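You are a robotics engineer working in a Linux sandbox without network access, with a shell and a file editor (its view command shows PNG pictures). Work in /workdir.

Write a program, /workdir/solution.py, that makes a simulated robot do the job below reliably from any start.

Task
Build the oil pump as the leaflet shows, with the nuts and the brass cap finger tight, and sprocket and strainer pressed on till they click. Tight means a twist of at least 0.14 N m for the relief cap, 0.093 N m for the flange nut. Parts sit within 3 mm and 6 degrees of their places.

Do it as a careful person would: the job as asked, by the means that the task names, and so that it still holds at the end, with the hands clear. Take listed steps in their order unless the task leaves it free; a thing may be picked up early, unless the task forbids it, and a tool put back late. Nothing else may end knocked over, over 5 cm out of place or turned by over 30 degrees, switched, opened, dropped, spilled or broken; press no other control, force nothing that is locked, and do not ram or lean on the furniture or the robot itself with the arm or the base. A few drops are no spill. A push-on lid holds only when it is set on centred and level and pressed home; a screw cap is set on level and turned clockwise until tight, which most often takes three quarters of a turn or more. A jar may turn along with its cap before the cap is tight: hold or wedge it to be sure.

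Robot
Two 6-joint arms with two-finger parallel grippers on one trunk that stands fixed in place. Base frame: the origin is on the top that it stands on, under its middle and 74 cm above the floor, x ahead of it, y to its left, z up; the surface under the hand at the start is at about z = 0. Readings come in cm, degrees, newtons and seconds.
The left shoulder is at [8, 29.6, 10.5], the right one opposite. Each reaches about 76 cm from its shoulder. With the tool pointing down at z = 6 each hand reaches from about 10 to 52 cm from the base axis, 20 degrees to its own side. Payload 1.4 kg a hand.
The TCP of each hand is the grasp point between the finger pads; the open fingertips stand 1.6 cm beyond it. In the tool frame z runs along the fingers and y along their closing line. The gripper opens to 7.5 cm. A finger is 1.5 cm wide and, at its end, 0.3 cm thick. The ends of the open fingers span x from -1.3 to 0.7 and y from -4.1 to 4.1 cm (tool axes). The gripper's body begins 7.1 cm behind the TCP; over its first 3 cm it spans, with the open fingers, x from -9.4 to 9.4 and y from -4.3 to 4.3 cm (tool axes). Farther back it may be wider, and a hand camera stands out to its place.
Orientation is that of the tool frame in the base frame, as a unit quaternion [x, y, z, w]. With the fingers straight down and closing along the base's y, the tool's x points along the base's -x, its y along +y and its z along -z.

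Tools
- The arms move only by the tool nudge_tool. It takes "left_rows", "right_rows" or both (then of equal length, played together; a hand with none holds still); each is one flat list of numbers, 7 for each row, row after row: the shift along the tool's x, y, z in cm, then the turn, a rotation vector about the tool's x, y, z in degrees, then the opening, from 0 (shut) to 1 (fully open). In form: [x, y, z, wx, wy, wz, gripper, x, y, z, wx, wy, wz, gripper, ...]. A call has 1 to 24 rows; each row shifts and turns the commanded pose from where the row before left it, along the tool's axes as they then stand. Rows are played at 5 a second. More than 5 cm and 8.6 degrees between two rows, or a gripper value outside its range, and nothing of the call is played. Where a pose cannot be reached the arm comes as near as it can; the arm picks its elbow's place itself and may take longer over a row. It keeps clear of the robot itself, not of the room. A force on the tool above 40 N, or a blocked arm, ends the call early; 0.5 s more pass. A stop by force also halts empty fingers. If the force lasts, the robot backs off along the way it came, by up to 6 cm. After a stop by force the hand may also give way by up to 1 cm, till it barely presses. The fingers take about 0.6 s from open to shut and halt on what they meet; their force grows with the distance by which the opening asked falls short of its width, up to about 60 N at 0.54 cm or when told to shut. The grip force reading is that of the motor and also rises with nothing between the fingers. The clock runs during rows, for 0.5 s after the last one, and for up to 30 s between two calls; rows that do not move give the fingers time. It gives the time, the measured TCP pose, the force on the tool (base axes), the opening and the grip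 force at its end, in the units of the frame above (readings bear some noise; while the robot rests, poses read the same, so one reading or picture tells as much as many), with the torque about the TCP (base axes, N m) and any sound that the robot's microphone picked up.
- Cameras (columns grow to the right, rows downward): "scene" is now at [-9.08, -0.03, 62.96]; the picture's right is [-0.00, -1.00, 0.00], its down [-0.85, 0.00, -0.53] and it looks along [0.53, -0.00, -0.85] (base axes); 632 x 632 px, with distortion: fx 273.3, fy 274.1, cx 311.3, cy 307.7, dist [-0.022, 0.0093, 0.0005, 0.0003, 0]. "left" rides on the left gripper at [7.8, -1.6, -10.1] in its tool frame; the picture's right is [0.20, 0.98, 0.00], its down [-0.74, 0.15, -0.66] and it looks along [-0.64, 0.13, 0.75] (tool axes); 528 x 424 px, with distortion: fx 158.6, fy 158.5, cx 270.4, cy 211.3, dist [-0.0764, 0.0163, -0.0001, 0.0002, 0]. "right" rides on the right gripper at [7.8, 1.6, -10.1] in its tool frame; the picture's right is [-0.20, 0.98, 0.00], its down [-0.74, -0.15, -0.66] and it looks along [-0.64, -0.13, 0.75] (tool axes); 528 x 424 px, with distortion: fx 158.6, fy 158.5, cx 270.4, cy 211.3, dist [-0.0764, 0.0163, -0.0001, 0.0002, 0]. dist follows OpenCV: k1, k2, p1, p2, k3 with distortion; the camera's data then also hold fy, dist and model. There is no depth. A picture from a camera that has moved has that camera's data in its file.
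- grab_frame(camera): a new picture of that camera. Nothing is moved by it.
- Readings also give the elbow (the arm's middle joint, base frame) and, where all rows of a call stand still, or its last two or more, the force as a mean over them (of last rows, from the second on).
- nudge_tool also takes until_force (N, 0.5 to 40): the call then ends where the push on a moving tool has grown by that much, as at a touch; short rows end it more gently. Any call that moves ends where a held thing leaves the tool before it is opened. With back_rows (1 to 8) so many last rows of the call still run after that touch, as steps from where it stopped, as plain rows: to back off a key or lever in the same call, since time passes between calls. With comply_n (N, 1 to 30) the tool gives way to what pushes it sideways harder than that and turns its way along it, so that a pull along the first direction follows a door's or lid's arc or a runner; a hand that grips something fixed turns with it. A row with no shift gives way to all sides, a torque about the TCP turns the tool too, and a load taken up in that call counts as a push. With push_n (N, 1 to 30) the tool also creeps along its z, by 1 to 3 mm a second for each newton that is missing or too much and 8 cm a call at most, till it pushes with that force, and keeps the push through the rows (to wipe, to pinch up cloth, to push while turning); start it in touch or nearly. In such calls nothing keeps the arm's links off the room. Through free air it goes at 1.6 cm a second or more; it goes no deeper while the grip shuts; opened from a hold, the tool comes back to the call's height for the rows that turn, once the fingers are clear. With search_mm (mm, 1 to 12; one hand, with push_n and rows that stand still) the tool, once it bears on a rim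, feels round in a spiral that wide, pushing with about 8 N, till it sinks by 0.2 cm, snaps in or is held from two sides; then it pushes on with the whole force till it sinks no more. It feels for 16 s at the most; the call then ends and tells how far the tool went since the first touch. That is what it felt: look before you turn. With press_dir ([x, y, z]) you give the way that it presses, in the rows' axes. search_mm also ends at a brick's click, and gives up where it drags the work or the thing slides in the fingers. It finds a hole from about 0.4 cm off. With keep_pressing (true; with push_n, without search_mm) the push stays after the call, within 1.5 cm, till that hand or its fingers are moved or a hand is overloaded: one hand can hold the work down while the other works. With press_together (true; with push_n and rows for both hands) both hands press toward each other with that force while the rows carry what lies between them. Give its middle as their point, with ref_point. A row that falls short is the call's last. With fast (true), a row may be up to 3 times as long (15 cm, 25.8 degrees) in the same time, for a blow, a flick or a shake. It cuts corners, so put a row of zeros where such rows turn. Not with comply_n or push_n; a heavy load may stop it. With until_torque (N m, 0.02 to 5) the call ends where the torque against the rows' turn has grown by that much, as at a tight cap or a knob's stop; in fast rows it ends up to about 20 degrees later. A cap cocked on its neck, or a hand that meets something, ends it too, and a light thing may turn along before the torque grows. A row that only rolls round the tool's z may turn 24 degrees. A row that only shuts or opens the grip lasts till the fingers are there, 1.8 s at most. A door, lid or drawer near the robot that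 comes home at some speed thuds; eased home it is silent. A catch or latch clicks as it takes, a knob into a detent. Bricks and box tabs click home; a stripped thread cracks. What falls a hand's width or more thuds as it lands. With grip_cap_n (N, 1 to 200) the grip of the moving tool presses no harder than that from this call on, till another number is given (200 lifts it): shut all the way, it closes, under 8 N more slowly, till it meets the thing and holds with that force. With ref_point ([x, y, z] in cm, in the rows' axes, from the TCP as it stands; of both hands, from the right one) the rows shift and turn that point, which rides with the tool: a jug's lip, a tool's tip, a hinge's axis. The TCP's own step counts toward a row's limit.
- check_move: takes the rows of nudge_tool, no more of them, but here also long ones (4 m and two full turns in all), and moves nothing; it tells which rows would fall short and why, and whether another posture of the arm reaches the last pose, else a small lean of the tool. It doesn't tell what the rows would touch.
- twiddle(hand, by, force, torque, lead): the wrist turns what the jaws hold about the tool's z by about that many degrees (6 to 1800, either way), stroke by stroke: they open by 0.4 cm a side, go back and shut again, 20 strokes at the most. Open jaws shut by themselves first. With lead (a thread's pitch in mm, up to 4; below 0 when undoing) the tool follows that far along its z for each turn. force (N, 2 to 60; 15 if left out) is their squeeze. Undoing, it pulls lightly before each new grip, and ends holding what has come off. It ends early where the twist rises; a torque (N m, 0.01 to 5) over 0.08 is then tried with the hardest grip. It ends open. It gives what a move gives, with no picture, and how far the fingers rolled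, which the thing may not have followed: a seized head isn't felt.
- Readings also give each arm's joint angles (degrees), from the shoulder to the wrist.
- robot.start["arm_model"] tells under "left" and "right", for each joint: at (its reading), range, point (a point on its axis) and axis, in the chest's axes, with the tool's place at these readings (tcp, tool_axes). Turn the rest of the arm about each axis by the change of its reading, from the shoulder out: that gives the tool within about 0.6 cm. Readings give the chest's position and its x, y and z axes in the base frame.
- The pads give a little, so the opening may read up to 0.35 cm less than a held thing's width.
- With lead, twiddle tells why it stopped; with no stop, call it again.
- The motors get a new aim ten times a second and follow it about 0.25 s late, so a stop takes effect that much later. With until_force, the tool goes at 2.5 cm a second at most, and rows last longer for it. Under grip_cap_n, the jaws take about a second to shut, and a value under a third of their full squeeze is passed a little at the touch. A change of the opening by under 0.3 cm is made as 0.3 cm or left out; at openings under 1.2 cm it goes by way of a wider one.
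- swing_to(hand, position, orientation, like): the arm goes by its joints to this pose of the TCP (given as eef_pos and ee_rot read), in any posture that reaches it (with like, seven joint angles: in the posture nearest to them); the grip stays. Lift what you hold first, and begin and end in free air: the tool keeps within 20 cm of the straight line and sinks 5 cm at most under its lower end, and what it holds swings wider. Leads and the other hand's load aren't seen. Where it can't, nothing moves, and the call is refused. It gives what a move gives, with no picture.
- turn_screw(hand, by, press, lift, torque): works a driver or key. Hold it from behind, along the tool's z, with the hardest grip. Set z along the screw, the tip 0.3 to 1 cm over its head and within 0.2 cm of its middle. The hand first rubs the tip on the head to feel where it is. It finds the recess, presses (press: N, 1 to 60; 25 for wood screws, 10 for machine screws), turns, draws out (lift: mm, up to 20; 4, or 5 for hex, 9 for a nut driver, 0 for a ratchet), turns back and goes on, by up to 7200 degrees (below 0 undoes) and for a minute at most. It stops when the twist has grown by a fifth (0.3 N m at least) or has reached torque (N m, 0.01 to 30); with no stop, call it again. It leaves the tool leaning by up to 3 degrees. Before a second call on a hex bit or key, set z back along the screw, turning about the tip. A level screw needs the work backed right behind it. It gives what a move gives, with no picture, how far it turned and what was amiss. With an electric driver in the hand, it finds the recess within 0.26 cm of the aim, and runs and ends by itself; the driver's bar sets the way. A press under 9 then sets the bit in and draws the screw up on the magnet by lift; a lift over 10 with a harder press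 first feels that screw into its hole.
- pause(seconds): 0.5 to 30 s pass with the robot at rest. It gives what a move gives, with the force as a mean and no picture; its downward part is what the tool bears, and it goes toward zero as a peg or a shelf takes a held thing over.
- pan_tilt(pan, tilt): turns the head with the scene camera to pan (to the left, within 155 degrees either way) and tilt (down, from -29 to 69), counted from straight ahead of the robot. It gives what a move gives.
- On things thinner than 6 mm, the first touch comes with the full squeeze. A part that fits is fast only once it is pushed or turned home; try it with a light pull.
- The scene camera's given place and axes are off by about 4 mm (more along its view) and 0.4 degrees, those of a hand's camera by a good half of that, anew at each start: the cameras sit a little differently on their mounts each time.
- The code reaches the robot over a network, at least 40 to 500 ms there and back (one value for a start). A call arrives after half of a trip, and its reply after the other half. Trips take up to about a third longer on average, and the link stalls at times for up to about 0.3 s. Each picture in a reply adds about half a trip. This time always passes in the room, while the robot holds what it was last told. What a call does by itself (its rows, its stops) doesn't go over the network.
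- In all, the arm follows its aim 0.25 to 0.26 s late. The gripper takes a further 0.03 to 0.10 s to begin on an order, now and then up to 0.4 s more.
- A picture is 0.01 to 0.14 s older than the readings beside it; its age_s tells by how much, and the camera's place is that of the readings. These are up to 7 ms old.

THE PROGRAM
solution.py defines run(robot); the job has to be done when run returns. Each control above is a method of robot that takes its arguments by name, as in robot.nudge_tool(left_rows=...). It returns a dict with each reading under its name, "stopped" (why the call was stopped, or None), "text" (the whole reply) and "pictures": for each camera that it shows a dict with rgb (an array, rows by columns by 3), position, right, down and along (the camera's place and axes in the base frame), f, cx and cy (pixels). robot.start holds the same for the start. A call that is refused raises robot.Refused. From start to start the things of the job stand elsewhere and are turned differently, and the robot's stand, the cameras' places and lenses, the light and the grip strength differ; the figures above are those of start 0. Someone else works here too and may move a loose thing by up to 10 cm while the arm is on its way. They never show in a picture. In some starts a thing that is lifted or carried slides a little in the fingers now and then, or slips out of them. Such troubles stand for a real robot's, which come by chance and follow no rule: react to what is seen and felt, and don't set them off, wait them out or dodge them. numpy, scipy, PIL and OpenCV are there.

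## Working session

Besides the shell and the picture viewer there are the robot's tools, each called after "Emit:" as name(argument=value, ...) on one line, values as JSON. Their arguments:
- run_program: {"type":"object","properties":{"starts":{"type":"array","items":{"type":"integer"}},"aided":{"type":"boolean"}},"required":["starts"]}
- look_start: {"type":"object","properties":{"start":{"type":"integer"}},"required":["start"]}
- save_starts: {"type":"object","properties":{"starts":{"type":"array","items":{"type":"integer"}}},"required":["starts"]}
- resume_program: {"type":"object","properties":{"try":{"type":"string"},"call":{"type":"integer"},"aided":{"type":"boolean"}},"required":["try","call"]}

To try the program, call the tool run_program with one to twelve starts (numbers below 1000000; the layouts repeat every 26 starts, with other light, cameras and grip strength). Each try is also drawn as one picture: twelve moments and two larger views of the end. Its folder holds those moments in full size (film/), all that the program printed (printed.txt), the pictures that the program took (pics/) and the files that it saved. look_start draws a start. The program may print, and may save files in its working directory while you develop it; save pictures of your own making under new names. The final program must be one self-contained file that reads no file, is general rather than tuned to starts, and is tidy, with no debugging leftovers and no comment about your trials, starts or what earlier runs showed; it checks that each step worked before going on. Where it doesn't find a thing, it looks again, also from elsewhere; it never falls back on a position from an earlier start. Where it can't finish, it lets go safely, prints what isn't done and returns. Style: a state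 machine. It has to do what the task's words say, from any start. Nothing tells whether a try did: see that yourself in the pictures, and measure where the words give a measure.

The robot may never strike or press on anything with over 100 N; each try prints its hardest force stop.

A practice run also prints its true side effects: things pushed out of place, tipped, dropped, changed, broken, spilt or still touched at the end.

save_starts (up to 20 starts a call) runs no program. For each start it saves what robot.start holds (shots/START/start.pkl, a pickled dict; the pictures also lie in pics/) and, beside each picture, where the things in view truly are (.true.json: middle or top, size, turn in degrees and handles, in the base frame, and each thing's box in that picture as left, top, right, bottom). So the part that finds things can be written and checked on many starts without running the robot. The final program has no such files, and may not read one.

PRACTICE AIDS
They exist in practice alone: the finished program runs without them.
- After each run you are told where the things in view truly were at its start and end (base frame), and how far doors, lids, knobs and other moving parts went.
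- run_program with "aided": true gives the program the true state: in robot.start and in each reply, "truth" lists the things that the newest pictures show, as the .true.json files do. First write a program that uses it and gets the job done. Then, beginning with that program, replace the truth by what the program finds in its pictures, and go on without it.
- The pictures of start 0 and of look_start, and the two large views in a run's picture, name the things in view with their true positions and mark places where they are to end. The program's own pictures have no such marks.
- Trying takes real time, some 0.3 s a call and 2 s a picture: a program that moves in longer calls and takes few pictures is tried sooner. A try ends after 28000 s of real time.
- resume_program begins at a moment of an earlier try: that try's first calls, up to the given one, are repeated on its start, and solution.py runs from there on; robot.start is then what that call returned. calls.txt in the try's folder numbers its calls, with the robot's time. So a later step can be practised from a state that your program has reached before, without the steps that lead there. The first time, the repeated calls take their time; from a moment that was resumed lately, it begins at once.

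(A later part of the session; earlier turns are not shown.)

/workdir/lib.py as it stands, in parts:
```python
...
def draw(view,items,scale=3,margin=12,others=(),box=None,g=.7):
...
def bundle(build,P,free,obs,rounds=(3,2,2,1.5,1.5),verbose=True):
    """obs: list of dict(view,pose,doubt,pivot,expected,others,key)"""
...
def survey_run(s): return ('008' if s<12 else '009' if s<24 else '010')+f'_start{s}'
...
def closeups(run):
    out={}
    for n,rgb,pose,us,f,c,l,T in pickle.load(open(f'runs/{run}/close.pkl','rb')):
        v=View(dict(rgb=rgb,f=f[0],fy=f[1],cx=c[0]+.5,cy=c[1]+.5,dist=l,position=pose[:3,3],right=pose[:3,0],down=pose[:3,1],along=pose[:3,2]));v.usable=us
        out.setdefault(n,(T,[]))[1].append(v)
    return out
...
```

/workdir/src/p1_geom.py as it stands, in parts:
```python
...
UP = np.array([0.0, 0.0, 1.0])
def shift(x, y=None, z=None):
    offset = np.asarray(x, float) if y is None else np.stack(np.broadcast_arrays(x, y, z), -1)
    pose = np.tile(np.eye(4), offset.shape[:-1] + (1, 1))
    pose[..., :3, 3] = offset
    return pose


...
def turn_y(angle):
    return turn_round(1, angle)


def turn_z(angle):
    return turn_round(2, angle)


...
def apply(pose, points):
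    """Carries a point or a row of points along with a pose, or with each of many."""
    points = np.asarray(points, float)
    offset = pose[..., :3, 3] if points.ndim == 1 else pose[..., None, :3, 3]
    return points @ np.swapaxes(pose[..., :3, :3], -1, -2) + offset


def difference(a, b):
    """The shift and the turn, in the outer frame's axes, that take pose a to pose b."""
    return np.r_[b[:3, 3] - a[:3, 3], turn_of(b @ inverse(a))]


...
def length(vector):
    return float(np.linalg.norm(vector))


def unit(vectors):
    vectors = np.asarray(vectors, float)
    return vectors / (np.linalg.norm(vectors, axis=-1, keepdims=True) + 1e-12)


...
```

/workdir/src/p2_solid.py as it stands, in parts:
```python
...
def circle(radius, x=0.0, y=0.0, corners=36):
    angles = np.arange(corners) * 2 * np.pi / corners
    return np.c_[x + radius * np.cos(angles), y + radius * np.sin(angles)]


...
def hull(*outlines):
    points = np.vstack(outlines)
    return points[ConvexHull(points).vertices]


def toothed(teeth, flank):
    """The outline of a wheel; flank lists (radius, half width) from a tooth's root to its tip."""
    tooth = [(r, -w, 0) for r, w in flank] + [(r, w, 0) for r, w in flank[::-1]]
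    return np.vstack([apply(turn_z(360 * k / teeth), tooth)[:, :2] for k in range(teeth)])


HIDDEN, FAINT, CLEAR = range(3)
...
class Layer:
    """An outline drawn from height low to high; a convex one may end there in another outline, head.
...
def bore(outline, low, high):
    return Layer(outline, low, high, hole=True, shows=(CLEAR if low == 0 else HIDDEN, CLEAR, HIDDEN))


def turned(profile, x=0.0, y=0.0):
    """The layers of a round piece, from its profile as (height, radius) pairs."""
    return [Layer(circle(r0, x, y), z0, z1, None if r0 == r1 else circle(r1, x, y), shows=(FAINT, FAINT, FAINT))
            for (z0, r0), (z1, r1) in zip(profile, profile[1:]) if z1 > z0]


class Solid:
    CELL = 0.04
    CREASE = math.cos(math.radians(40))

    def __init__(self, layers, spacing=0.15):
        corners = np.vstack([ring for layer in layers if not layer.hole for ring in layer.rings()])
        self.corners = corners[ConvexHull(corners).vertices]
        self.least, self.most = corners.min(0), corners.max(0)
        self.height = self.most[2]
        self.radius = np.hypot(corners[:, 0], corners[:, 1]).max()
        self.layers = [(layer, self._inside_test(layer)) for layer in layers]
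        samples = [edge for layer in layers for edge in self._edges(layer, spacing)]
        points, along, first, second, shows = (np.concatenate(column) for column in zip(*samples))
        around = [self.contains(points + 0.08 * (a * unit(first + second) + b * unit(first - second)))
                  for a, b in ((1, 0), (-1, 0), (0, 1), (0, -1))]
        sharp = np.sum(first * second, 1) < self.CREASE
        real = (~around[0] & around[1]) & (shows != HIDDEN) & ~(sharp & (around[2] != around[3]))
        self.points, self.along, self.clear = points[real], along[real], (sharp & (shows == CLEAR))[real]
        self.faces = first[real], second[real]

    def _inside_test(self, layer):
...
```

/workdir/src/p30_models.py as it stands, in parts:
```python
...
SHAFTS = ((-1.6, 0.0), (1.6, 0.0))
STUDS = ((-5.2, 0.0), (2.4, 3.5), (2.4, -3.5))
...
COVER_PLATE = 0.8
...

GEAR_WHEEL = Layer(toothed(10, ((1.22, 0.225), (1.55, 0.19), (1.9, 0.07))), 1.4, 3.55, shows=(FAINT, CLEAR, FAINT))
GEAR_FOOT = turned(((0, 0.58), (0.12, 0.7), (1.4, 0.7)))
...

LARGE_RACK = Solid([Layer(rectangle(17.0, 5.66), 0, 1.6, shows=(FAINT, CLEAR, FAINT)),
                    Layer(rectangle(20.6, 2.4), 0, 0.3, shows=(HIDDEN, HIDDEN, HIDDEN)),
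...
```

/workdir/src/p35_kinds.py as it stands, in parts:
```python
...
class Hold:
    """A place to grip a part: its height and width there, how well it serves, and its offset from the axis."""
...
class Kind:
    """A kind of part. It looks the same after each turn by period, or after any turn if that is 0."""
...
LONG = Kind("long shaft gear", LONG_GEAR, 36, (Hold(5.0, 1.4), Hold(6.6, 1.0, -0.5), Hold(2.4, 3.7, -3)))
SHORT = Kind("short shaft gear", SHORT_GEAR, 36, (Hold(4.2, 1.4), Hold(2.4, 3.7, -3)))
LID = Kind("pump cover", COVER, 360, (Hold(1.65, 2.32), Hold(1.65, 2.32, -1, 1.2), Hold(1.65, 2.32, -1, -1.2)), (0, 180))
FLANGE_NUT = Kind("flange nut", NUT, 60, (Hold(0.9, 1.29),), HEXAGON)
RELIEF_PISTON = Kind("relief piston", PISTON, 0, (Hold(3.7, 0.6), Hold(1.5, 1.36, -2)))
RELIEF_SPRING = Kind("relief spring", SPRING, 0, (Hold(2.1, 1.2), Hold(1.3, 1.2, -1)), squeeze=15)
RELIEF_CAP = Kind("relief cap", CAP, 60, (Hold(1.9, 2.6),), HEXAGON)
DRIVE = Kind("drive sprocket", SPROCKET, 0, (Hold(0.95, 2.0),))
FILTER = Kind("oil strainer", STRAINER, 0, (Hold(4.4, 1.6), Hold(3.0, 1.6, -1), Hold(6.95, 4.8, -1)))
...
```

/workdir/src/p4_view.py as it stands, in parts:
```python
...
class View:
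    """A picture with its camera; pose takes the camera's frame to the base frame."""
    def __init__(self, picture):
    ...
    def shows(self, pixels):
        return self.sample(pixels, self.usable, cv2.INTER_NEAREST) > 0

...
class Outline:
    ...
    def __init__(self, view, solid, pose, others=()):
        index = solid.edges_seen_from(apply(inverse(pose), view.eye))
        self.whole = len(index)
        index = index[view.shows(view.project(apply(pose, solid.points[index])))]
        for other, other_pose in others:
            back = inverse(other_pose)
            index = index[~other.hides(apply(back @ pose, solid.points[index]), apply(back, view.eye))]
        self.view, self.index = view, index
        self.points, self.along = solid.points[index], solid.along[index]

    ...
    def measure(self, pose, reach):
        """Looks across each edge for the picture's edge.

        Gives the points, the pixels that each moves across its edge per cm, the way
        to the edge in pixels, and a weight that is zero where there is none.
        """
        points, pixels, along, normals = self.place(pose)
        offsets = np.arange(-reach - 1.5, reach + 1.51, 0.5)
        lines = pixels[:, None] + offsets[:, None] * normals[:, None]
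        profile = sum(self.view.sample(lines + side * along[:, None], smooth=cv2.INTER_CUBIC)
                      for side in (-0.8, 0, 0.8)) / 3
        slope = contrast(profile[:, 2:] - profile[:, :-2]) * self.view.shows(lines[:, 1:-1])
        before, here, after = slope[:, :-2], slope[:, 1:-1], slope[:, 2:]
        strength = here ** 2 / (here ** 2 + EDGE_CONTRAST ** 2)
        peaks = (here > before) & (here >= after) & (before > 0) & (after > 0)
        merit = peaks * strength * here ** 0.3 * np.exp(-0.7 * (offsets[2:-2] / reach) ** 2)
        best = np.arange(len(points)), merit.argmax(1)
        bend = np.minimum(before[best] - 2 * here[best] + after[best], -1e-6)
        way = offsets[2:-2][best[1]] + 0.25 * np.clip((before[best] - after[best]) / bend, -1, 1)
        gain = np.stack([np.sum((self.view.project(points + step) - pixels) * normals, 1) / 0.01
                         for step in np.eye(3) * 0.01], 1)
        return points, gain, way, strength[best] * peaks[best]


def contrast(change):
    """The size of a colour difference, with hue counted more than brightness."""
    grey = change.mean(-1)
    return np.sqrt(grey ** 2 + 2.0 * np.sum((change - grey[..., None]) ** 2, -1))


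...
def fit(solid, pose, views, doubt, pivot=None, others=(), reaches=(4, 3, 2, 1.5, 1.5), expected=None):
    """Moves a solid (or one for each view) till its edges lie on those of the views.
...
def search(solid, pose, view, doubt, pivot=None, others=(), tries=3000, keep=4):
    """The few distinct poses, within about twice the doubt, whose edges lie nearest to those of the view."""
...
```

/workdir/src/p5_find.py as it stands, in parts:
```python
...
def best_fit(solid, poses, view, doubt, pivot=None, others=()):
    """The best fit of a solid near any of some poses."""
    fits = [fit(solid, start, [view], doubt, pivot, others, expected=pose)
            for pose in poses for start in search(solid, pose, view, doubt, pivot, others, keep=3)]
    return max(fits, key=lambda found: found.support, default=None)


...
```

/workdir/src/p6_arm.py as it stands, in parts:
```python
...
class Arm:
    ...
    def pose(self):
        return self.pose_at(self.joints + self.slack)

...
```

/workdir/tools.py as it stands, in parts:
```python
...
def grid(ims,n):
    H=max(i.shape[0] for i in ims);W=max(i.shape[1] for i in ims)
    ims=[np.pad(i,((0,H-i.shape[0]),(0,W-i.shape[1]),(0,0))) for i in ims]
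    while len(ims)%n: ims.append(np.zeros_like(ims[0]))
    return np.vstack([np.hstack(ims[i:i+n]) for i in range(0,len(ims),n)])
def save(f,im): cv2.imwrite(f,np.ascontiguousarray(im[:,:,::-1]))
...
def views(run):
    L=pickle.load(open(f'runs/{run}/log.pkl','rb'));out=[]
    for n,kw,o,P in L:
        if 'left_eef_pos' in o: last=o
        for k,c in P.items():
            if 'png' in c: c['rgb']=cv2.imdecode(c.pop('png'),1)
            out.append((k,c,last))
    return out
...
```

View /workdir/tmp/a.png

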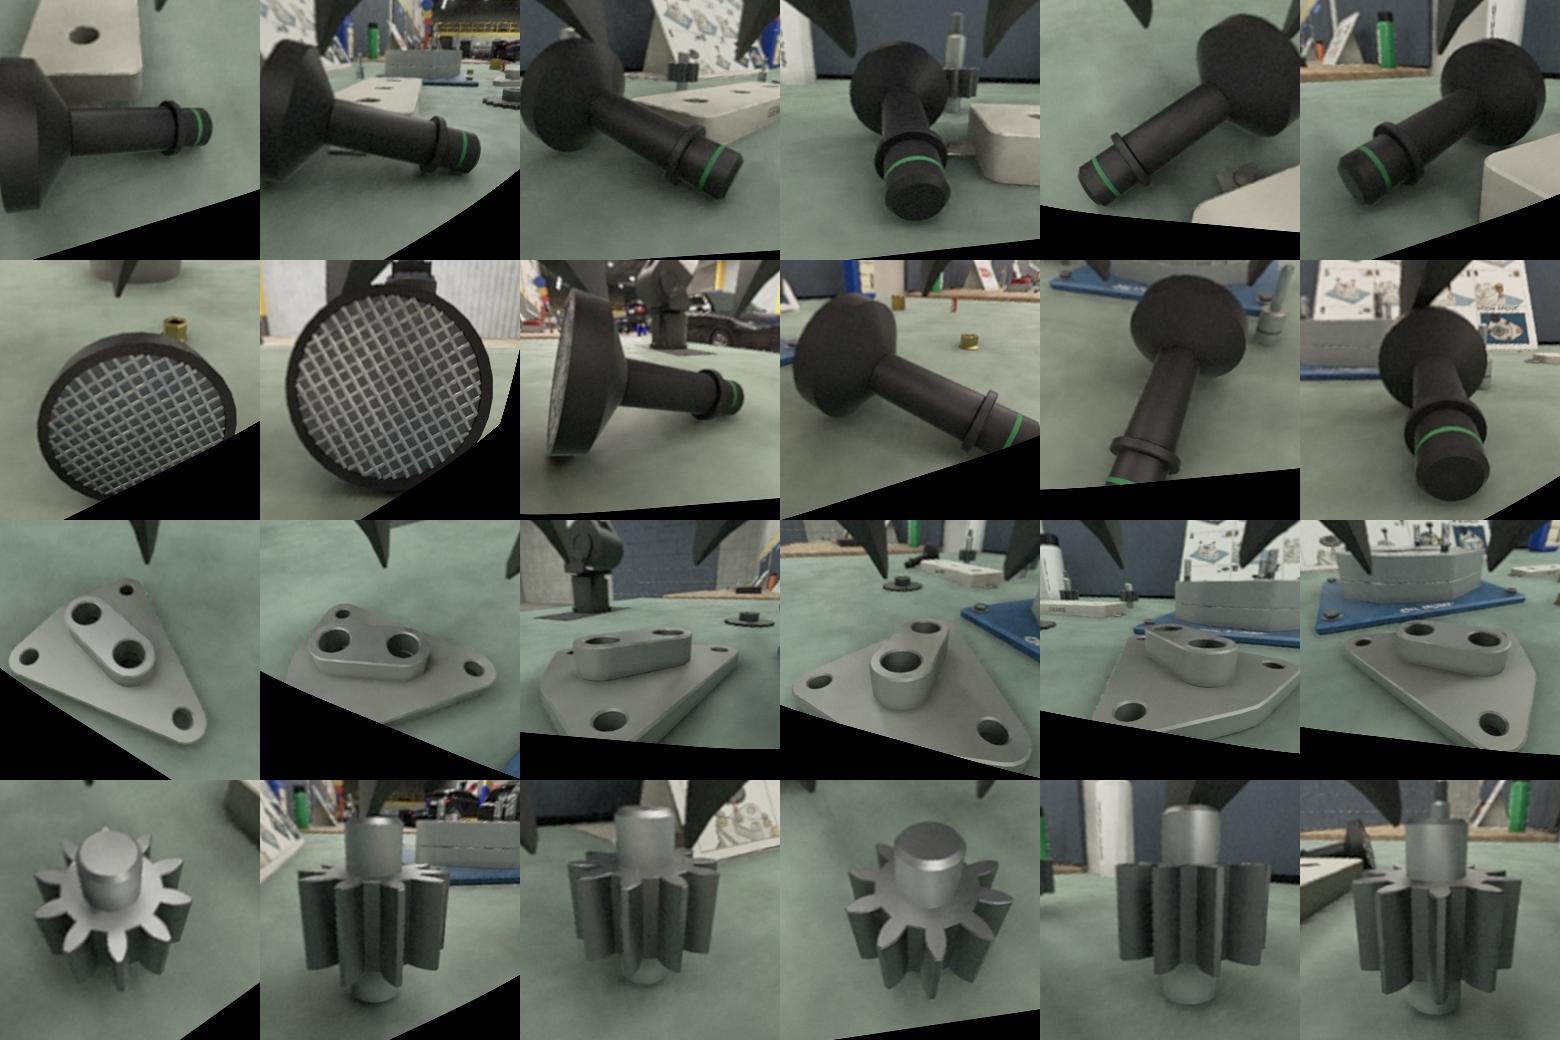

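```bash
cd /workdir && cat > dev/c2.py <<'E'
import sys; sys.path.insert(0,'/workdir')
from lib import *
def G(p): return type('G',(),p)
def rod(prof): return [Layer(circle(r0), z0, z1, None if r0 == r1 else circle(r1), shows=(CLEAR, CLEAR, FAINT)) for (z0, r0), (z1, r1) in zip(prof, prof[1:]) if z1 > z0]
def gear(g): return Layer(toothed(10,[(g.r0,g.w0),(g.r1,g.w1),(g.r2,g.w2)]),g.z0,g.z1,shows=(FAINT,CLEAR,FAINT))
B={}
W=lambda f:(lambda p:f(G(p)))
B['relief piston']=(W(lambda g:Solid([*turned(((0,g.r-.1),(.1,g.r),(g.z,g.r),(g.z,g.s),(g.h-.1,g.s),(g.h,g.s-.1)))],.1)),dict(r=.68,z=1.7,s=.3,h=4.2),'r z s',0)
B['relief spring']=(W(lambda g:Solid([*turned(((0,g.s),(g.h,g.s))),bore(circle(g.b),0.01,g.h)],.1)),dict(s=.6,h=2.6,b=.42),'s b',0)
B['relief cap']=(W(lambda g:Solid([Layer(circle(g.s,corners=6),0,g.z,shows=(CLEAR,FAINT,CLEAR)),Layer(circle(g.s,corners=6),g.z,g.h,circle(g.t,corners=6),shows=(FAINT,FAINT,FAINT))],.15)),dict(s=1.5,h=2.9,z=2.8,t=1.39),'s z t',60)
B['flange nut']=(W(lambda g:Solid([*turned(((0,g.r),(g.y,g.r),(g.z,.72))),Layer(circle(g.s,corners=6),g.z,g.h,shows=(CLEAR,CLEAR,FAINT)),bore(circle(g.b),0,g.h)],.1)),dict(r=.85,y=.1,z=.22,s=.745,h=1.1,b=.42),'y z s b h',60)
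for n in (18,19,20,21,22): B[f'drive sprocket:{n}']=(W(lambda g,n=n:Solid([Layer(toothed(n,[(g.r0,g.w0),(g.r2,g.w2)]),0,g.z,shows=(FAINT,CLEAR,HIDDEN)),Layer(circle(g.s),g.z,g.h),bore(circle(g.b),0,g.h)])),dict(r0=2.35,w0=.22,r2=2.7,w2=.04,z=.3,s=1.05,h=1.4,b=.53),'r0 w0 w2 z s b',360/n)
B['short shaft gear']=(W(lambda g:Solid([*turned(((0,g.s-.12),(.12,g.s),(g.z0,g.s))),gear(g),*turned(((g.z1,g.s),(g.h-.12,g.s),(g.h,g.s-.12)))])),dict(r0=1.22,w0=.225,r1=1.55,w1=.19,r2=1.9,w2=.07,z0=1.4,z1=3.55,s=.7,h=4.8),'r0 w0 w1 w2 r2 z0 z1 s',36)
B['long shaft gear']=(W(lambda g:Solid([*turned(((0,g.s-.12),(.12,g.s),(g.z0,g.s))),gear(g),*turned(((g.z1,g.s),(g.z2-.1,g.s),(g.z2,g.s-.1),(g.z2,g.t),(g.h-.12,g.t),(g.h,g.t-.12)))])),dict(r0=1.22,w0=.225,r1=1.55,w1=.19,r2=1.9,w2=.07,z0=1.4,z1=3.55,z2=5.8,s=.7,t=.5,h=7.4),'r0 w0 w1 w2 r2 z0 z1 s z2 t',36)
def cover(g):
    st=[(g.s0,0),(g.s1,g.s2),(g.s1,-g.s2)]
    return Solid([Layer(hull(*[circle(g.r,*s) for s in st],circle(g.r2,1.6),circle(g.r2,-1.6)),0,g.z),Layer(hull(circle(g.b,1.6),circle(g.b,-1.6)),g.z,g.h,shows=(FAINT,CLEAR,FAINT))]+[bore(circle(g.a,*s),0,g.z) for s in st]+[bore(circle(g.c,x),0,g.h) for x in (-1.6,1.6)],.2)
B['pump cover']=(W(cover),dict(s0=-5.2,s1=2.4,s2=3.5,r=1.07,r2=2.55,z=.8,b=1.16,h=2.2,a=.48,c=.755),'r r2 z b a c s1 s2 h',0)
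B['oil strainer']=(W(lambda g:Solid(turned(((0,g.r-.12),(.12,g.r),(g.z0,g.r),(g.z0,g.c),(g.z1,g.c),(g.z1,g.r),(g.z2,g.r),(g.z2,g.q),(g.z3,g.R),(g.h,g.R))))),dict(r=.8,z0=1.4,z1=1.65,c=1.07,z2=5.4,q=.85,z3=6.5,R=2.4,h=7.4),'r z0 z1 c z2 q z3 R',0)
CL={r:closeups(f'015_start{r}') for r in (5,8,12)}
if __name__=='__main__':
    ims=[]
    for key,(build,P,free,per) in B.items():
        name=key.split(':')[0]
        if not any(a in key for a in sys.argv[1:]): continue
        S=build(P);obs=[]
        for r,C in CL.items():
            if name not in C or (r==5 and 'cover' in name): continue
            T0,vs=C[name];mid=apply(T0,(S.least+S.most)/2);pv=shift(mid);db=[.3,.3,.2,.6,.6,3 if per else 1];Cs=[T0]
            if 'sprocket' in name: Cs=[T0@turn_z(a) for a in np.arange(3)*per/3]
            if 'strainer' in name: Cs=[pv@turn_z(a)@turn_y(76)@shift(0,0,-3.7) for a in range(0,360,30)];db[5]=10
            for v in vs:
                f,T1=max(((fit(S,T,[v],db,pv,expected=T1),T1) for T1 in Cs for T in search(S,T1,v,db,pv,tries=1200,keep=2)),key=lambda f:f[0].support)
                if f.support>.35 and f.count>30: obs.append(dict(view=v,pose=f.pose,doubt=db,pivot=pv,expected=T1))
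        P=bundle(build,P,free.split(),obs,(3,3,2,2,2,1.5,1.5),False);print(key,P,round(np.mean([o['support'] for o in obs]),3),len(obs))
        S=build(P);obs.sort(key=lambda o:length(o['view'].eye-o['pose'][:3,3]));ims+=[draw(o['view'],[(S,o['pose'])],310,margin=6) for o in obs[:5]]
    save('tmp/a.png',grid(ims[:25],5))
E
time python3 dev/c2.py sprocket; time python3 dev/c2.py piston spring cap nut strainer
```

```text
drive sprocket:18 {'r0': 2.332, 'w0': 0.255, 'r2': 2.7, 'w2': 0.056, 'z': 0.375, 's': 1.076, 'h': 1.4, 'b': 0.57} 0.573 15

drive sprocket:19 {'r0': 2.356, 'w0': 0.249, 'r2': 2.7, 'w2': 0.06, 'z': 0.335, 's': 1.074, 'h': 1.4, 'b': 0.513} 0.404 5

drive sprocket:20 {'r0': 2.371, 'w0': 0.222, 'r2': 2.7, 'w2': 0.047, 'z': 0.331, 's': 1.067, 'h': 1.4, 'b': 0.552} 0.417 2

drive sprocket:21 {'r0': 2.358, 'w0': 0.213, 'r2': 2.7, 'w2': 0.041, 'z': 0.305, 's': 1.057, 'h': 1.4, 'b': 0.547} 0.389 2

drive sprocket:22 {'r0': 2.345, 'w0': 0.22, 'r2': 2.7, 'w2': 0.042, 'z': 0.348, 's': 1.073, 'h': 1.4, 'b': 0.546} 0.417 2

relief piston {'r': 0.686, 'z': 1.717, 's': 0.296, 'h': 4.2} 0.568 13

relief spring {'s': 0.6, 'h': 2.6, 'b': 0.456} 0.652 17

relief cap {'s': 1.527, 'h': 2.9, 'z': 2.848, 't': 1.433} 0.681 9

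flange nut {'r': 0.85, 'y': 0.095, 'z': 0.26, 's': 0.743, 'h': 1.029, 'b': 0.41} 0.692 16

oil strainer {'r': 0.835, 'z0': 1.472, 'z1': 1.737, 'c': 1.081, 'z2': 5.465, 'q': 0.805, 'z3': 6.49, 'R': 2.399, 'h': 7.4} 0.636 21
real	0m40.868s
user	0m38.583s
sys	0m2.383s

real	0m59.348s
user	1m2.898s
sys	0m1.733s
```

View /workdir/tmp/a.png

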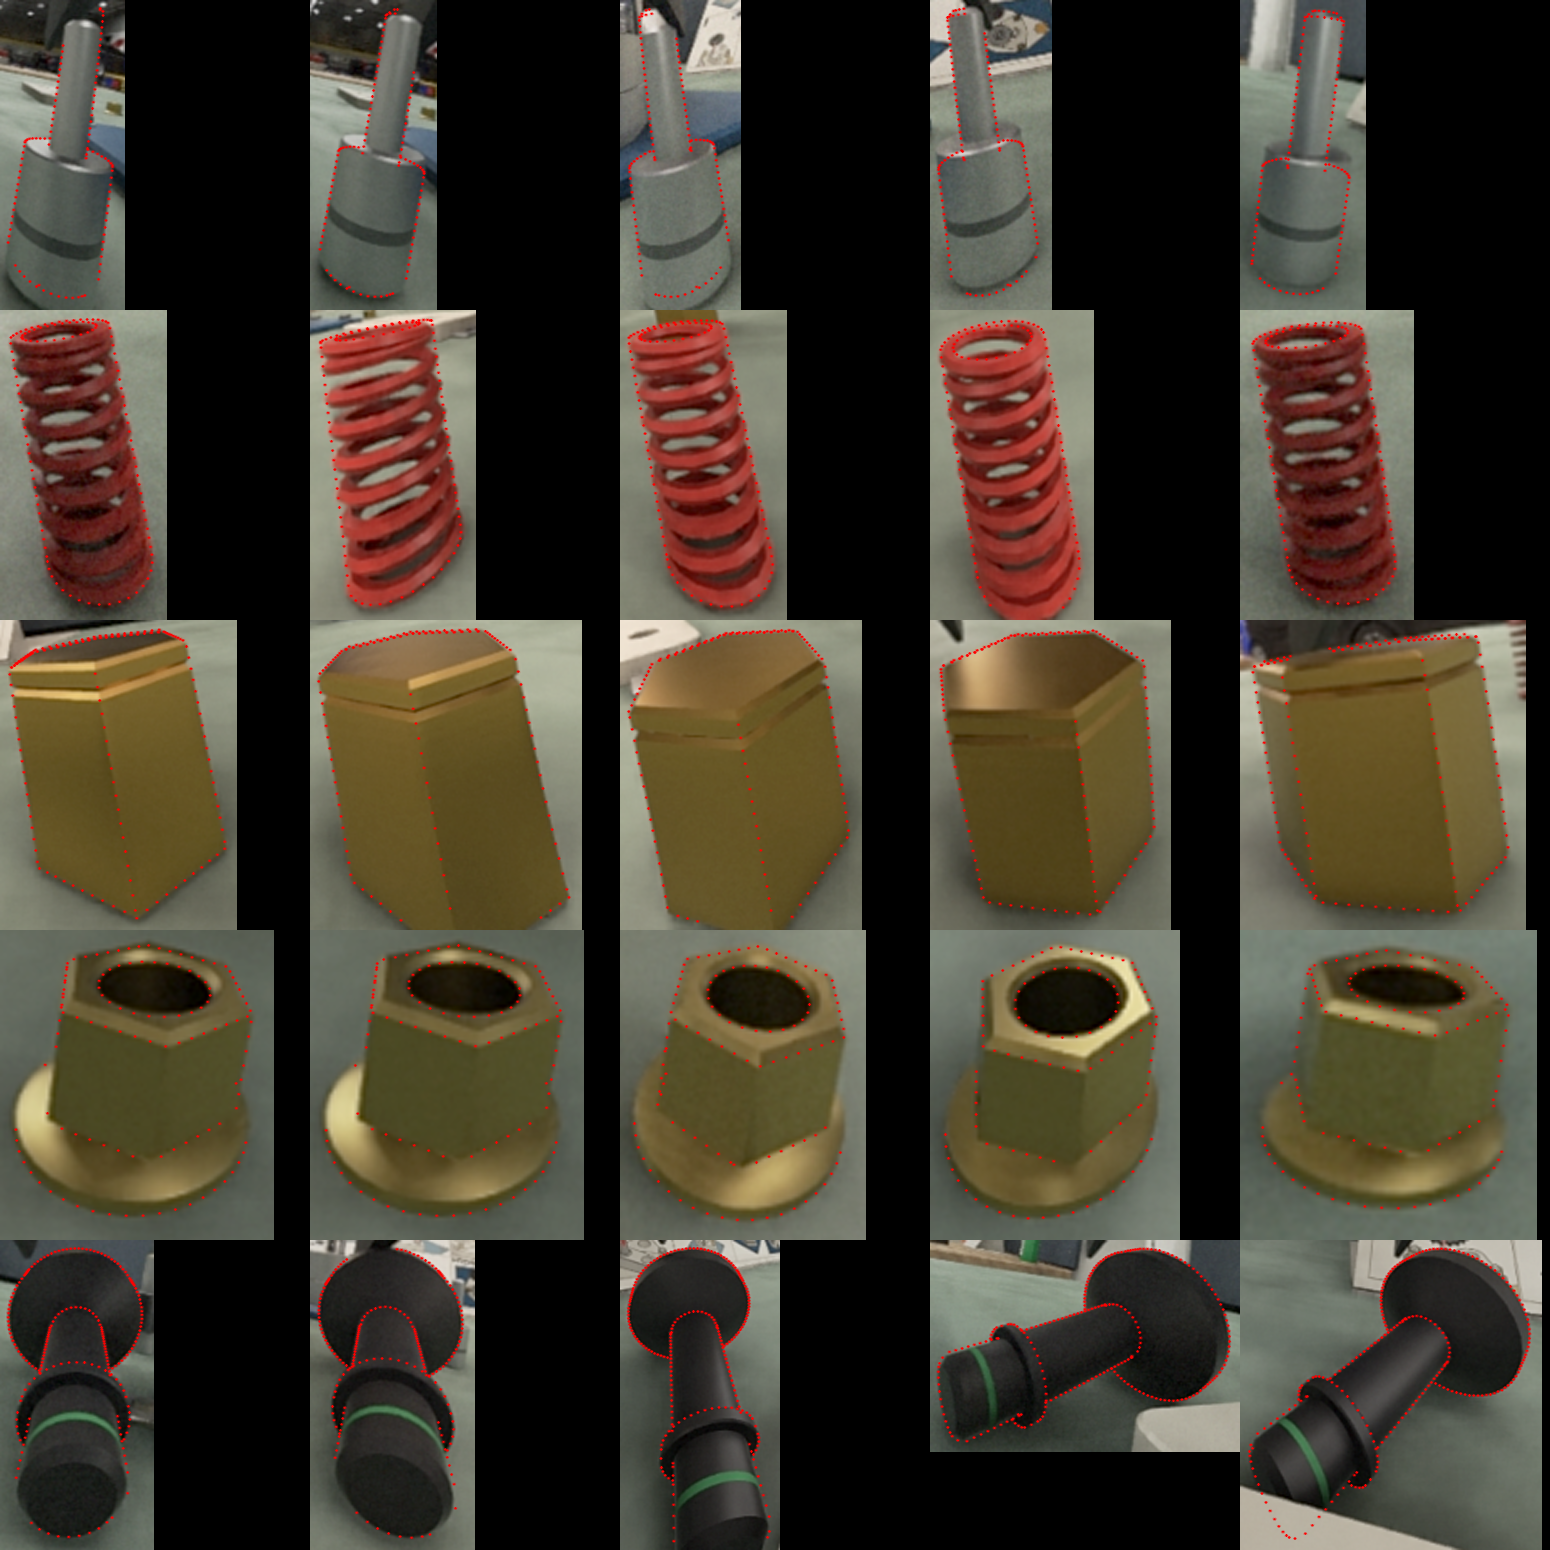

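```bash
cd /workdir && python3 - <<'E'
import re
s=open('src/p2_solid.py').read()
s=s.replace('''class Solid:
    CELL''','''class Solid:
    """Layers, each added to or bored out of those before; band is (low, high, radius) of a dark ring on it."""
    CELL''')
s=s.replace("def __init__(self, layers, spacing=0.15):","def __init__(self, layers, spacing=0.15, band=None):")
s=s.replace('''        self.points, self.along, self.clear = points[real], along[real], (sharp & (shows == CLEAR))[real]
        self.faces = first[real], second[real]
''','''        samples = [[column[real] for column in (points, along, first, second, sharp & (shows == CLEAR), ~real)]]
        for height, sign in zip(band or (), (1, -1)):
            out, always = np.c_[circle(1), np.zeros(36)], np.ones(36, bool)
            samples.append((out * band[2] + height * UP, sign * np.cross(UP, out), out, out, always, always))
        self.points, self.along, *self.faces, self.clear, self.dark_on_left = map(np.concatenate, zip(*samples))
''')
open('src/p2_solid.py','w').write(s)
s=open('src/p4_view.py').read()
s=s.replace("self.points, self.along = solid.points[index], solid.along[index]","self.points, self.along, self.dark_on_left = solid.points[index], solid.along[index], solid.dark_on_left[index]")
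s=s.replace('''        slope = contrast(profile[:, 2:] - profile[:, :-2]) * self.view.shows(lines[:, 1:-1])
''','''        change = profile[:, 2:] - profile[:, :-2]
        slope = contrast(change) * self.view.shows(lines[:, 1:-1])
''')
s=s.replace('''(before > 0) & (after > 0)
''','''(before > 0) & (after > 0)
        peaks[self.dark_on_left] &= change[self.dark_on_left, 1:-1].sum(-1) < 0
''')
open('src/p4_view.py','w').write(s)
s=open('dev/c2.py').read()
s=s.replace("(g.z,g.r),(g.z,g.s),(g.h-.1,g.s),(g.h,g.s-.1)))],.1)),dict(r=.68,z=1.7,s=.3,h=4.2),'r z s',0)","(g.z-.06,g.r),(g.z,g.r-.06),(g.z,g.s),(g.h-.1,g.s),(g.h,g.s-.1)))],.1,(g.a,g.b,g.r))),dict(r=.68,z=1.8,s=.3,h=4.2,a=.7,b=.9),'r z s a b',0)")
open('dev/c2.py','w').write(s)
E
time python3 dev/c2.py piston gear cover sprocket:18
```

```text
relief piston {'r': 0.68, 'z': 1.928, 's': 0.295, 'h': 4.2, 'a': 0.757, 'b': 0.947} 0.631 13

drive sprocket:18 {'r0': 2.332, 'w0': 0.255, 'r2': 2.7, 'w2': 0.056, 'z': 0.375, 's': 1.076, 'h': 1.4, 'b': 0.57} 0.573 15

short shaft gear {'r0': 1.199, 'w0': 0.206, 'r1': 1.55, 'w1': 0.204, 'r2': 1.913, 'w2': 0.071, 'z0': 1.385, 'z1': 3.542, 's': 0.708, 'h': 4.8} 0.669 21

long shaft gear {'r0': 1.201, 'w0': 0.206, 'r1': 1.55, 'w1': 0.201, 'r2': 1.908, 'w2': 0.074, 'z0': 1.368, 'z1': 3.521, 'z2': 5.777, 's': 0.707, 't': 0.488, 'h': 7.4} 0.704 16

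pump cover {'s0': -5.2, 's1': 2.383, 's2': 3.472, 'r': 1.079, 'r2': 2.546, 'z': 0.781, 'b': 1.164, 'h': 2.179, 'a': 0.463, 'c': 0.729} 0.595 13
real	0m38.034s
user	0m36.347s
sys	0m1.910s
```

View /workdir/tmp/a.png

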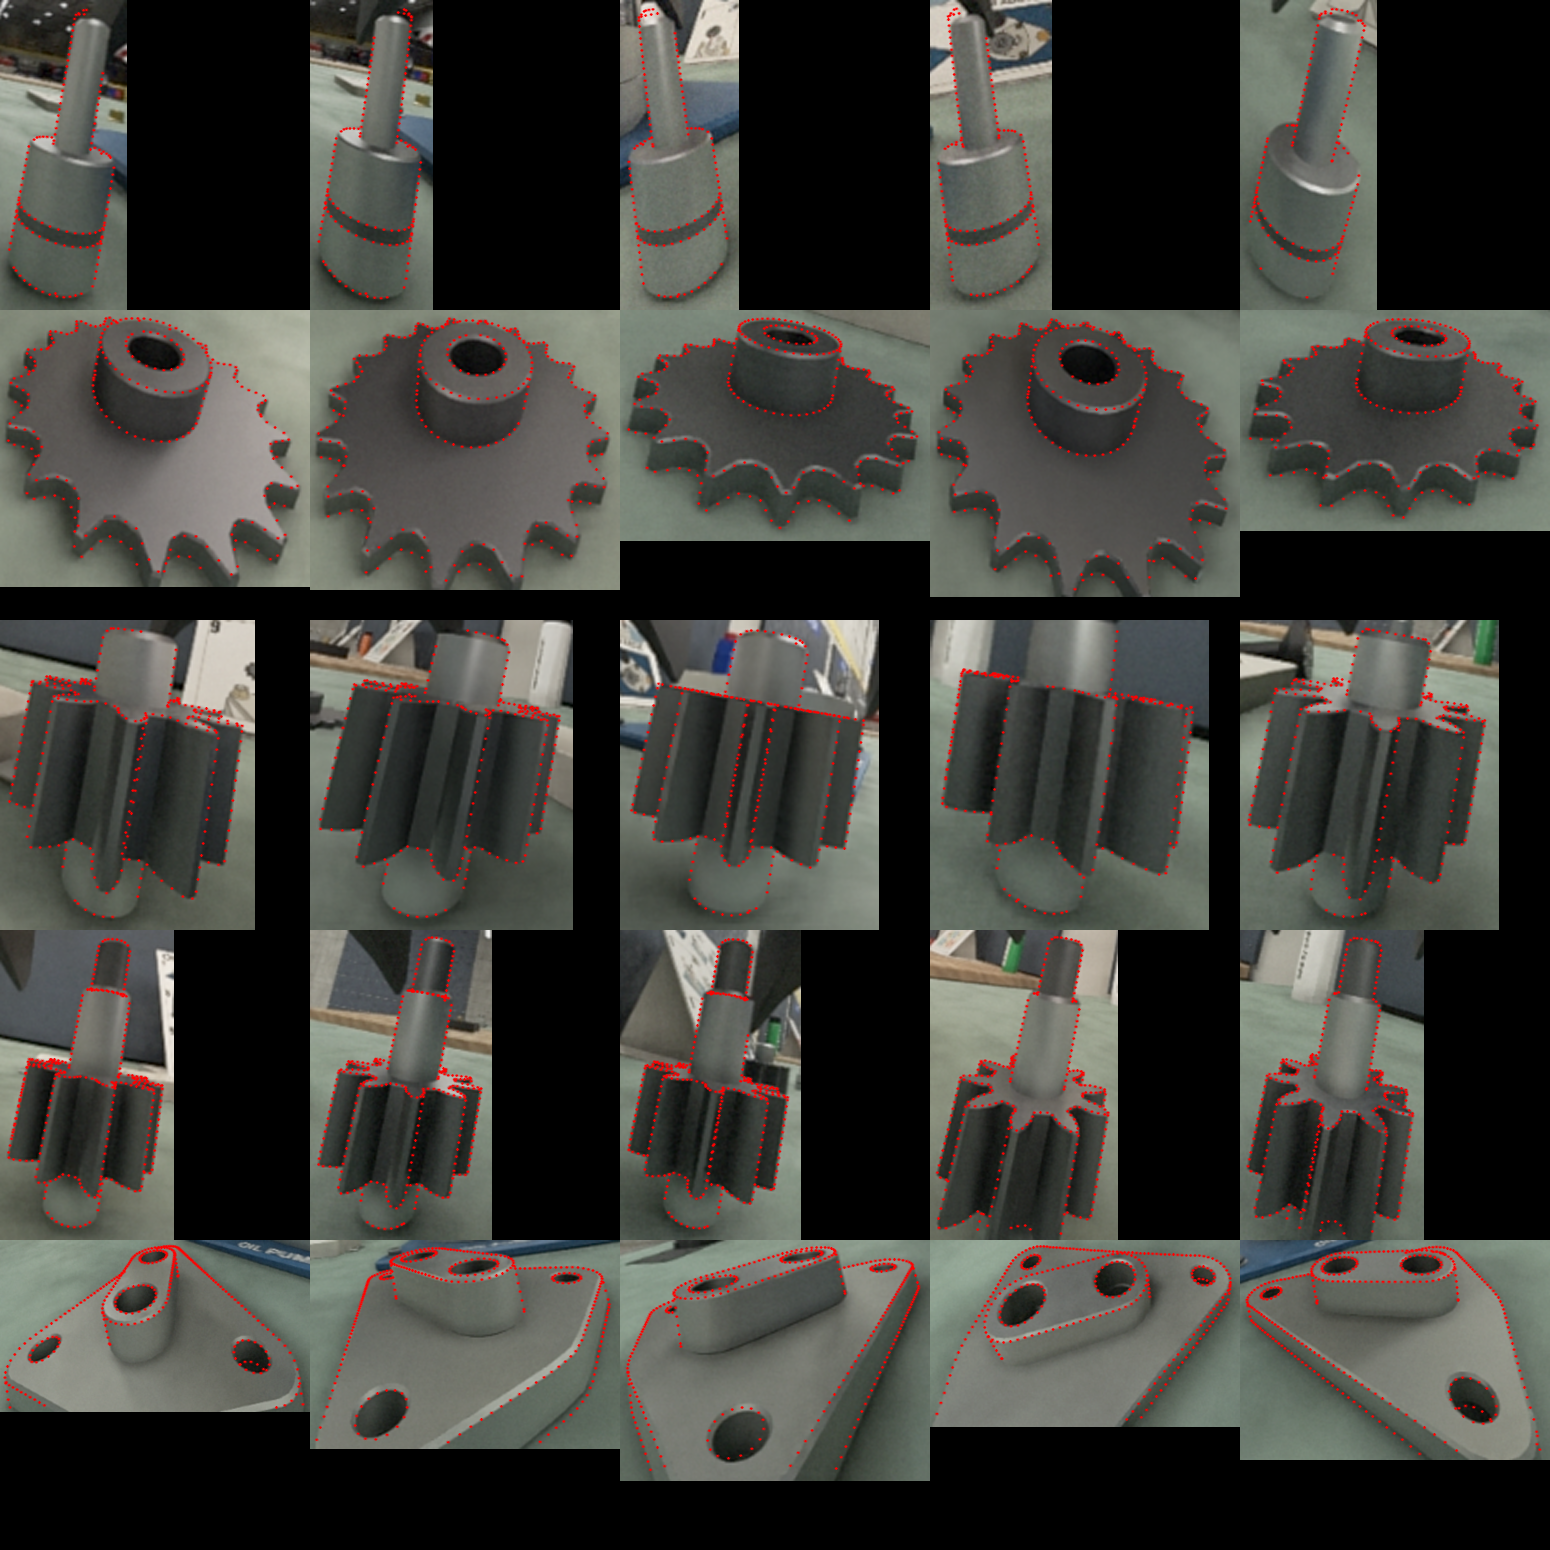

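```bash
cd /workdir && python3 - <<'E'
s=open('src/p30_models.py').read()
a=s.index('GEAR_WHEEL =');b=s.index('LARGE_RACK =')
s=s[:a]+'''GEAR_WHEEL = Layer(toothed(10, ((1.2, 0.21), (1.55, 0.2), (1.91, 0.07))), 1.4, 3.55, shows=(FAINT, CLEAR, FAINT))
GEAR_FOOT = turned(((0, 0.58), (0.12, 0.7), (1.4, 0.7)))
LONG_GEAR = Solid([*GEAR_FOOT, GEAR_WHEEL,
                   *turned(((3.55, 0.7), (5.7, 0.7), (5.8, 0.6), (5.8, 0.49), (7.28, 0.49), (7.4, 0.37)))])
SHORT_GEAR = Solid([*GEAR_FOOT, GEAR_WHEEL, *turned(((3.55, 0.7), (4.68, 0.7), (4.8, 0.58)))])
COVER = Solid([
    Layer(hull(*(circle(1.07, *stud) for stud in STUDS), *(circle(2.55, *shaft) for shaft in SHAFTS)), 0, COVER_PLATE),
    Layer(hull(*(circle(1.16, *shaft) for shaft in SHAFTS)), COVER_PLATE, 2.2, shows=(FAINT, CLEAR, FAINT)),
    *(bore(circle(0.47, *stud), 0, COVER_PLATE) for stud in STUDS),
    *(bore(circle(0.74, *shaft), 0, 2.2) for shaft in SHAFTS)], 0.2)
NUT = Solid([*turned(((0, 0.85), (0.1, 0.85), (0.26, 0.72))),
             Layer(circle(0.745, corners=6), 0.26, 1.05, shows=(CLEAR, CLEAR, FAINT)), bore(circle(0.41), 0, 1.05)], 0.1)
PISTON = Solid(turned(((0, 0.58), (0.1, 0.68), (1.9, 0.68), (1.96, 0.62), (1.96, 0.3), (4.1, 0.3), (4.2, 0.2))), 0.1,
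               band=(0.77, 0.96, 0.68))
SPRING = Solid([*turned(((0, 0.6), (2.6, 0.6))), bore(circle(0.44), 0.01, 2.6)], 0.1)
CAP = Solid([Layer(circle(1.52, corners=6), 0, 2.83, shows=(CLEAR, FAINT, CLEAR)),
             Layer(circle(1.52, corners=6), 2.83, 2.9, circle(1.43, corners=6), shows=(FAINT, FAINT, FAINT)),
             bore(circle(1.03), 0, 2.6)])
SPROCKET = Solid([Layer(toothed(18, ((2.33, 0.255), (2.7, 0.055))), 0, 0.38, shows=(FAINT, CLEAR, HIDDEN)),
                  Layer(circle(1.08), 0.38, 1.4), bore(circle(0.55), 0, 1.4)])
STRAINER = Solid(turned(((0, 0.66), (0.15, 0.81), (1.5, 0.81), (1.5, 1.08), (1.75, 1.08), (1.75, 0.81), (5.47, 0.81),
                         (6.5, 2.4), (7.4, 2.4))))

'''+s[b:]
open('src/p30_models.py','w').write(s)
s=open('src/p35_kinds.py').read()
s=s.replace('Kind("drive sprocket", SPROCKET, 0, (Hold(0.95, 2.0),))','Kind("drive sprocket", SPROCKET, 20, (Hold(1.1, 2.2),))')
open('src/p35_kinds.py','w').write(s)
E
cat > dev/c3.py <<'E'
import sys; sys.path.insert(0,'/workdir')
from lib import *
KINDS = {k.name: k for k in (LONG, SHORT, LID, FLANGE_NUT, RELIEF_PISTON, RELIEF_SPRING, RELIEF_CAP, DRIVE)}
for r in (5,8,12):
    for name,(T0,vs) in closeups(f'015_start{r}').items():
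        if name not in KINDS or len(vs)<4: continue
        S=KINDS[name].solid;pv=shift(apply(T0,(S.least+S.most)/2))
        f=max((best_fit(S,[T0],v,[.5,.5,.2,.3,.3,4],pv) for v in vs[:3]),key=lambda f:f.support)
        f=fit(S,f.pose,vs,[1,1,1,3,3,5],pv,reaches=(6,5,4,3,2,2))
        d=[];sp=[]
        for v in vs:
            g=fit(S,f.pose,[v],[.3,.3,.3,.3,.3,1],pv);e=g.pose[:3,3]-f.pose[:3,3];u=unit(pv[:3,3]-v.eye);d.append((e@u,length(e-u*(e@u))));sp.append(g.support)
        d=np.array(d)
        print(r,name.ljust(17),T0[:2,3].round(0),difference(T0,f.pose).round(2)[:5],round(f.support,2),'depth',d[:,0].mean().round(2),d[:,0].std().round(2),'lat',d[:,1].mean().round(2),np.round(sp,2))
E
python3 dev/c3.py
```

```text
5 short shaft gear  [34. 23.] [ 0.32 -0.1  -0.07 -0.6  -0.66] 0.4 depth -0.05 0.05 lat 0.06 [0.66 0.66 0.68 0.67 0.65 0.57 0.69]
5 pump cover        [18. -4.] [ 0.31  0.1   0.01 -0.06 -0.48] 0.14 depth 0.02 0.06 lat 0.07 [0.54 0.5  0.01 0.08 0.04 0.08 0.03]
5 flange nut        [ 26. -13.] [ 0.18 -0.13 -0.11 -0.91  1.81] 0.36 depth -0.06 0.05 lat 0.05 [0.24 0.66 0.63 0.52 0.52 0.64 0.65]
5 drive sprocket    [32. 38.] [ 0.32 -0.01 -0.13  0.12  0.28] 0.33 depth -0.13 0.02 lat 0.07 [0.57 0.54 0.57 0.6  0.49]
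5 relief piston     [ 39. -10.] [ 0.24  0.11 -0.13 -1.73  1.93] 0.28 depth 0.05 0.07 lat 0.08 [0.54 0.56 0.47 0.36 0.22 0.33]
5 relief spring     [ 32. -39.] [ 0.59 -0.07 -0.19 -1.55  1.38] 0.3 depth 0.07 0.03 lat 0.04 [0.32 0.66 0.45 0.27 0.24 0.24]
8 long shaft gear   [52. 40.] [ 0.37 -0.12 -0.05  0.79  0.09] 0.34 depth -0.01 0.08 lat 0.06 [0.68 0.6  0.16 0.62 0.71 0.68 0.72]
8 short shaft gear  [53. 26.] [ 0.33 -0.26 -0.13  0.19 -0.06] 0.32 depth -0.05 0.06 lat 0.11 [0.72 0.73 0.57 0.69 0.63 0.69 0.68]
8 flange nut        [31. -9.] [ 0.18 -0.55 -0.19 -0.26  0.59] 0.36 depth -0.07 0.09 lat 0.05 [0.73 0.73 0.57 0.21 0.64 0.36 0.24]
8 relief piston     [51.  6.] [-0.07  0.13 -0.65  0.07  0.56] 0.19 depth 0.04 0.13 lat 0.07 [0.15 0.72 0.08 0.24 0.13 0.16 0.16]
8 relief spring     [ 21. -21.] [ 0.03 -0.59 -0.03 -2.46 -1.1 ] 0.37 depth 0.07 0.06 lat 0.06 [0.49 0.5  0.61 0.56]
8 drive sprocket    [32. 26.] [ 0.46 -0.05 -0.    0.36 -0.89] 0.25 depth -0.09 0.12 lat 0.06 [0.5  0.59 0.52 0.57 0.47 0.18 0.11]
8 pump cover        [26.  7.] [ 0.39 -0.22 -0.18  0.13  0.19] 0.32 depth -0.1 0.08 lat 0.11 [0.57 0.56 0.54 0.54 0.52 0.49 0.6 ]
12 long shaft gear   [23. 37.] [-0.53  0.07 -0.18 -0.32  0.16] 0.41 depth -0.05 0.05 lat 0.06 [0.71 0.74 0.61 0.71 0.7  0.72 0.73]
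12 short shaft gear  [41. 18.] [-0.56 -0.05 -0.11 -0.39  0.06] 0.36 depth -0.04 0.04 lat 0.06 [0.6  0.68 0.57 0.57 0.54 0.64 0.76]
12 drive sprocket    [52. 26.] [-0.49 -0.23 -0.03 -0.8  -0.16] 0.37 depth -0.14 0.07 lat 0.06 [0.66 0.51 0.51 0.54 0.44 0.54 0.64]
12 pump cover        [22. 20.] [-0.65  0.04 -0.04  0.19  0.16] 0.46 depth -0.04 0.08 lat 0.04 [0.55 0.54 0.61 0.51 0.59 0.69]
12 relief spring     [ 34. -38.] [-0.45  0.01 -0.04  1.73 -0.1 ] 0.33 depth 0.11 0.05 lat 0.06 [0.76 0.47 0.51 0.51 0.68 0.62 0.56]
12 relief cap        [ 45. -34.] [-0.54  0.04 -0.05 -0.05  1.4 ] 0.32 depth 0.02 0.05 lat 0.08 [0.63 0.52 0.73 0.65 0.6  0.62 0.6 ]
```

```bash
cd /workdir && cat > dev/d1.py <<'E'
import sys; sys.path.insert(0,'/workdir')
from lib import *
ims=[]
for s in (10,18):
    V=views(survey_run(s)); print(len(V),[k[0] for k,c,o in V])
    v=View(V[10][1]);c=v.colours
    ims+=[v.rgb[100:560],np.repeat(np.clip(c[100:560,:,:1]*1200+80,0,255).astype(np.uint8),3,2)]
save('tmp/a.png',cv2.resize(grid(ims,2),None,fx=1.25,fy=1.25,interpolation=cv2.INTER_CUBIC))
L=pickle.load(open('runs/014_start12/log.pkl','rb'))
for n,kw,o,P in L:
    if 'heard' in o.get('text',''): print([k for k in o if not k.startswith(('left','right'))],o.get('heard'))
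E
python3 dev/d1.py
```

```text
12 ['s', 'r', 'l', 'l', 'l', 'l', 'r', 'r', 'r', 's', 's', 's']
12 ['s', 'r', 'l', 'l', 'l', 'l', 'r', 'r', 'r', 's', 's', 's']
['stopped', 'text', 't', 'chest position', 'chest axes', 'head pan, tilt', 'heard', 'truth'] snap
```

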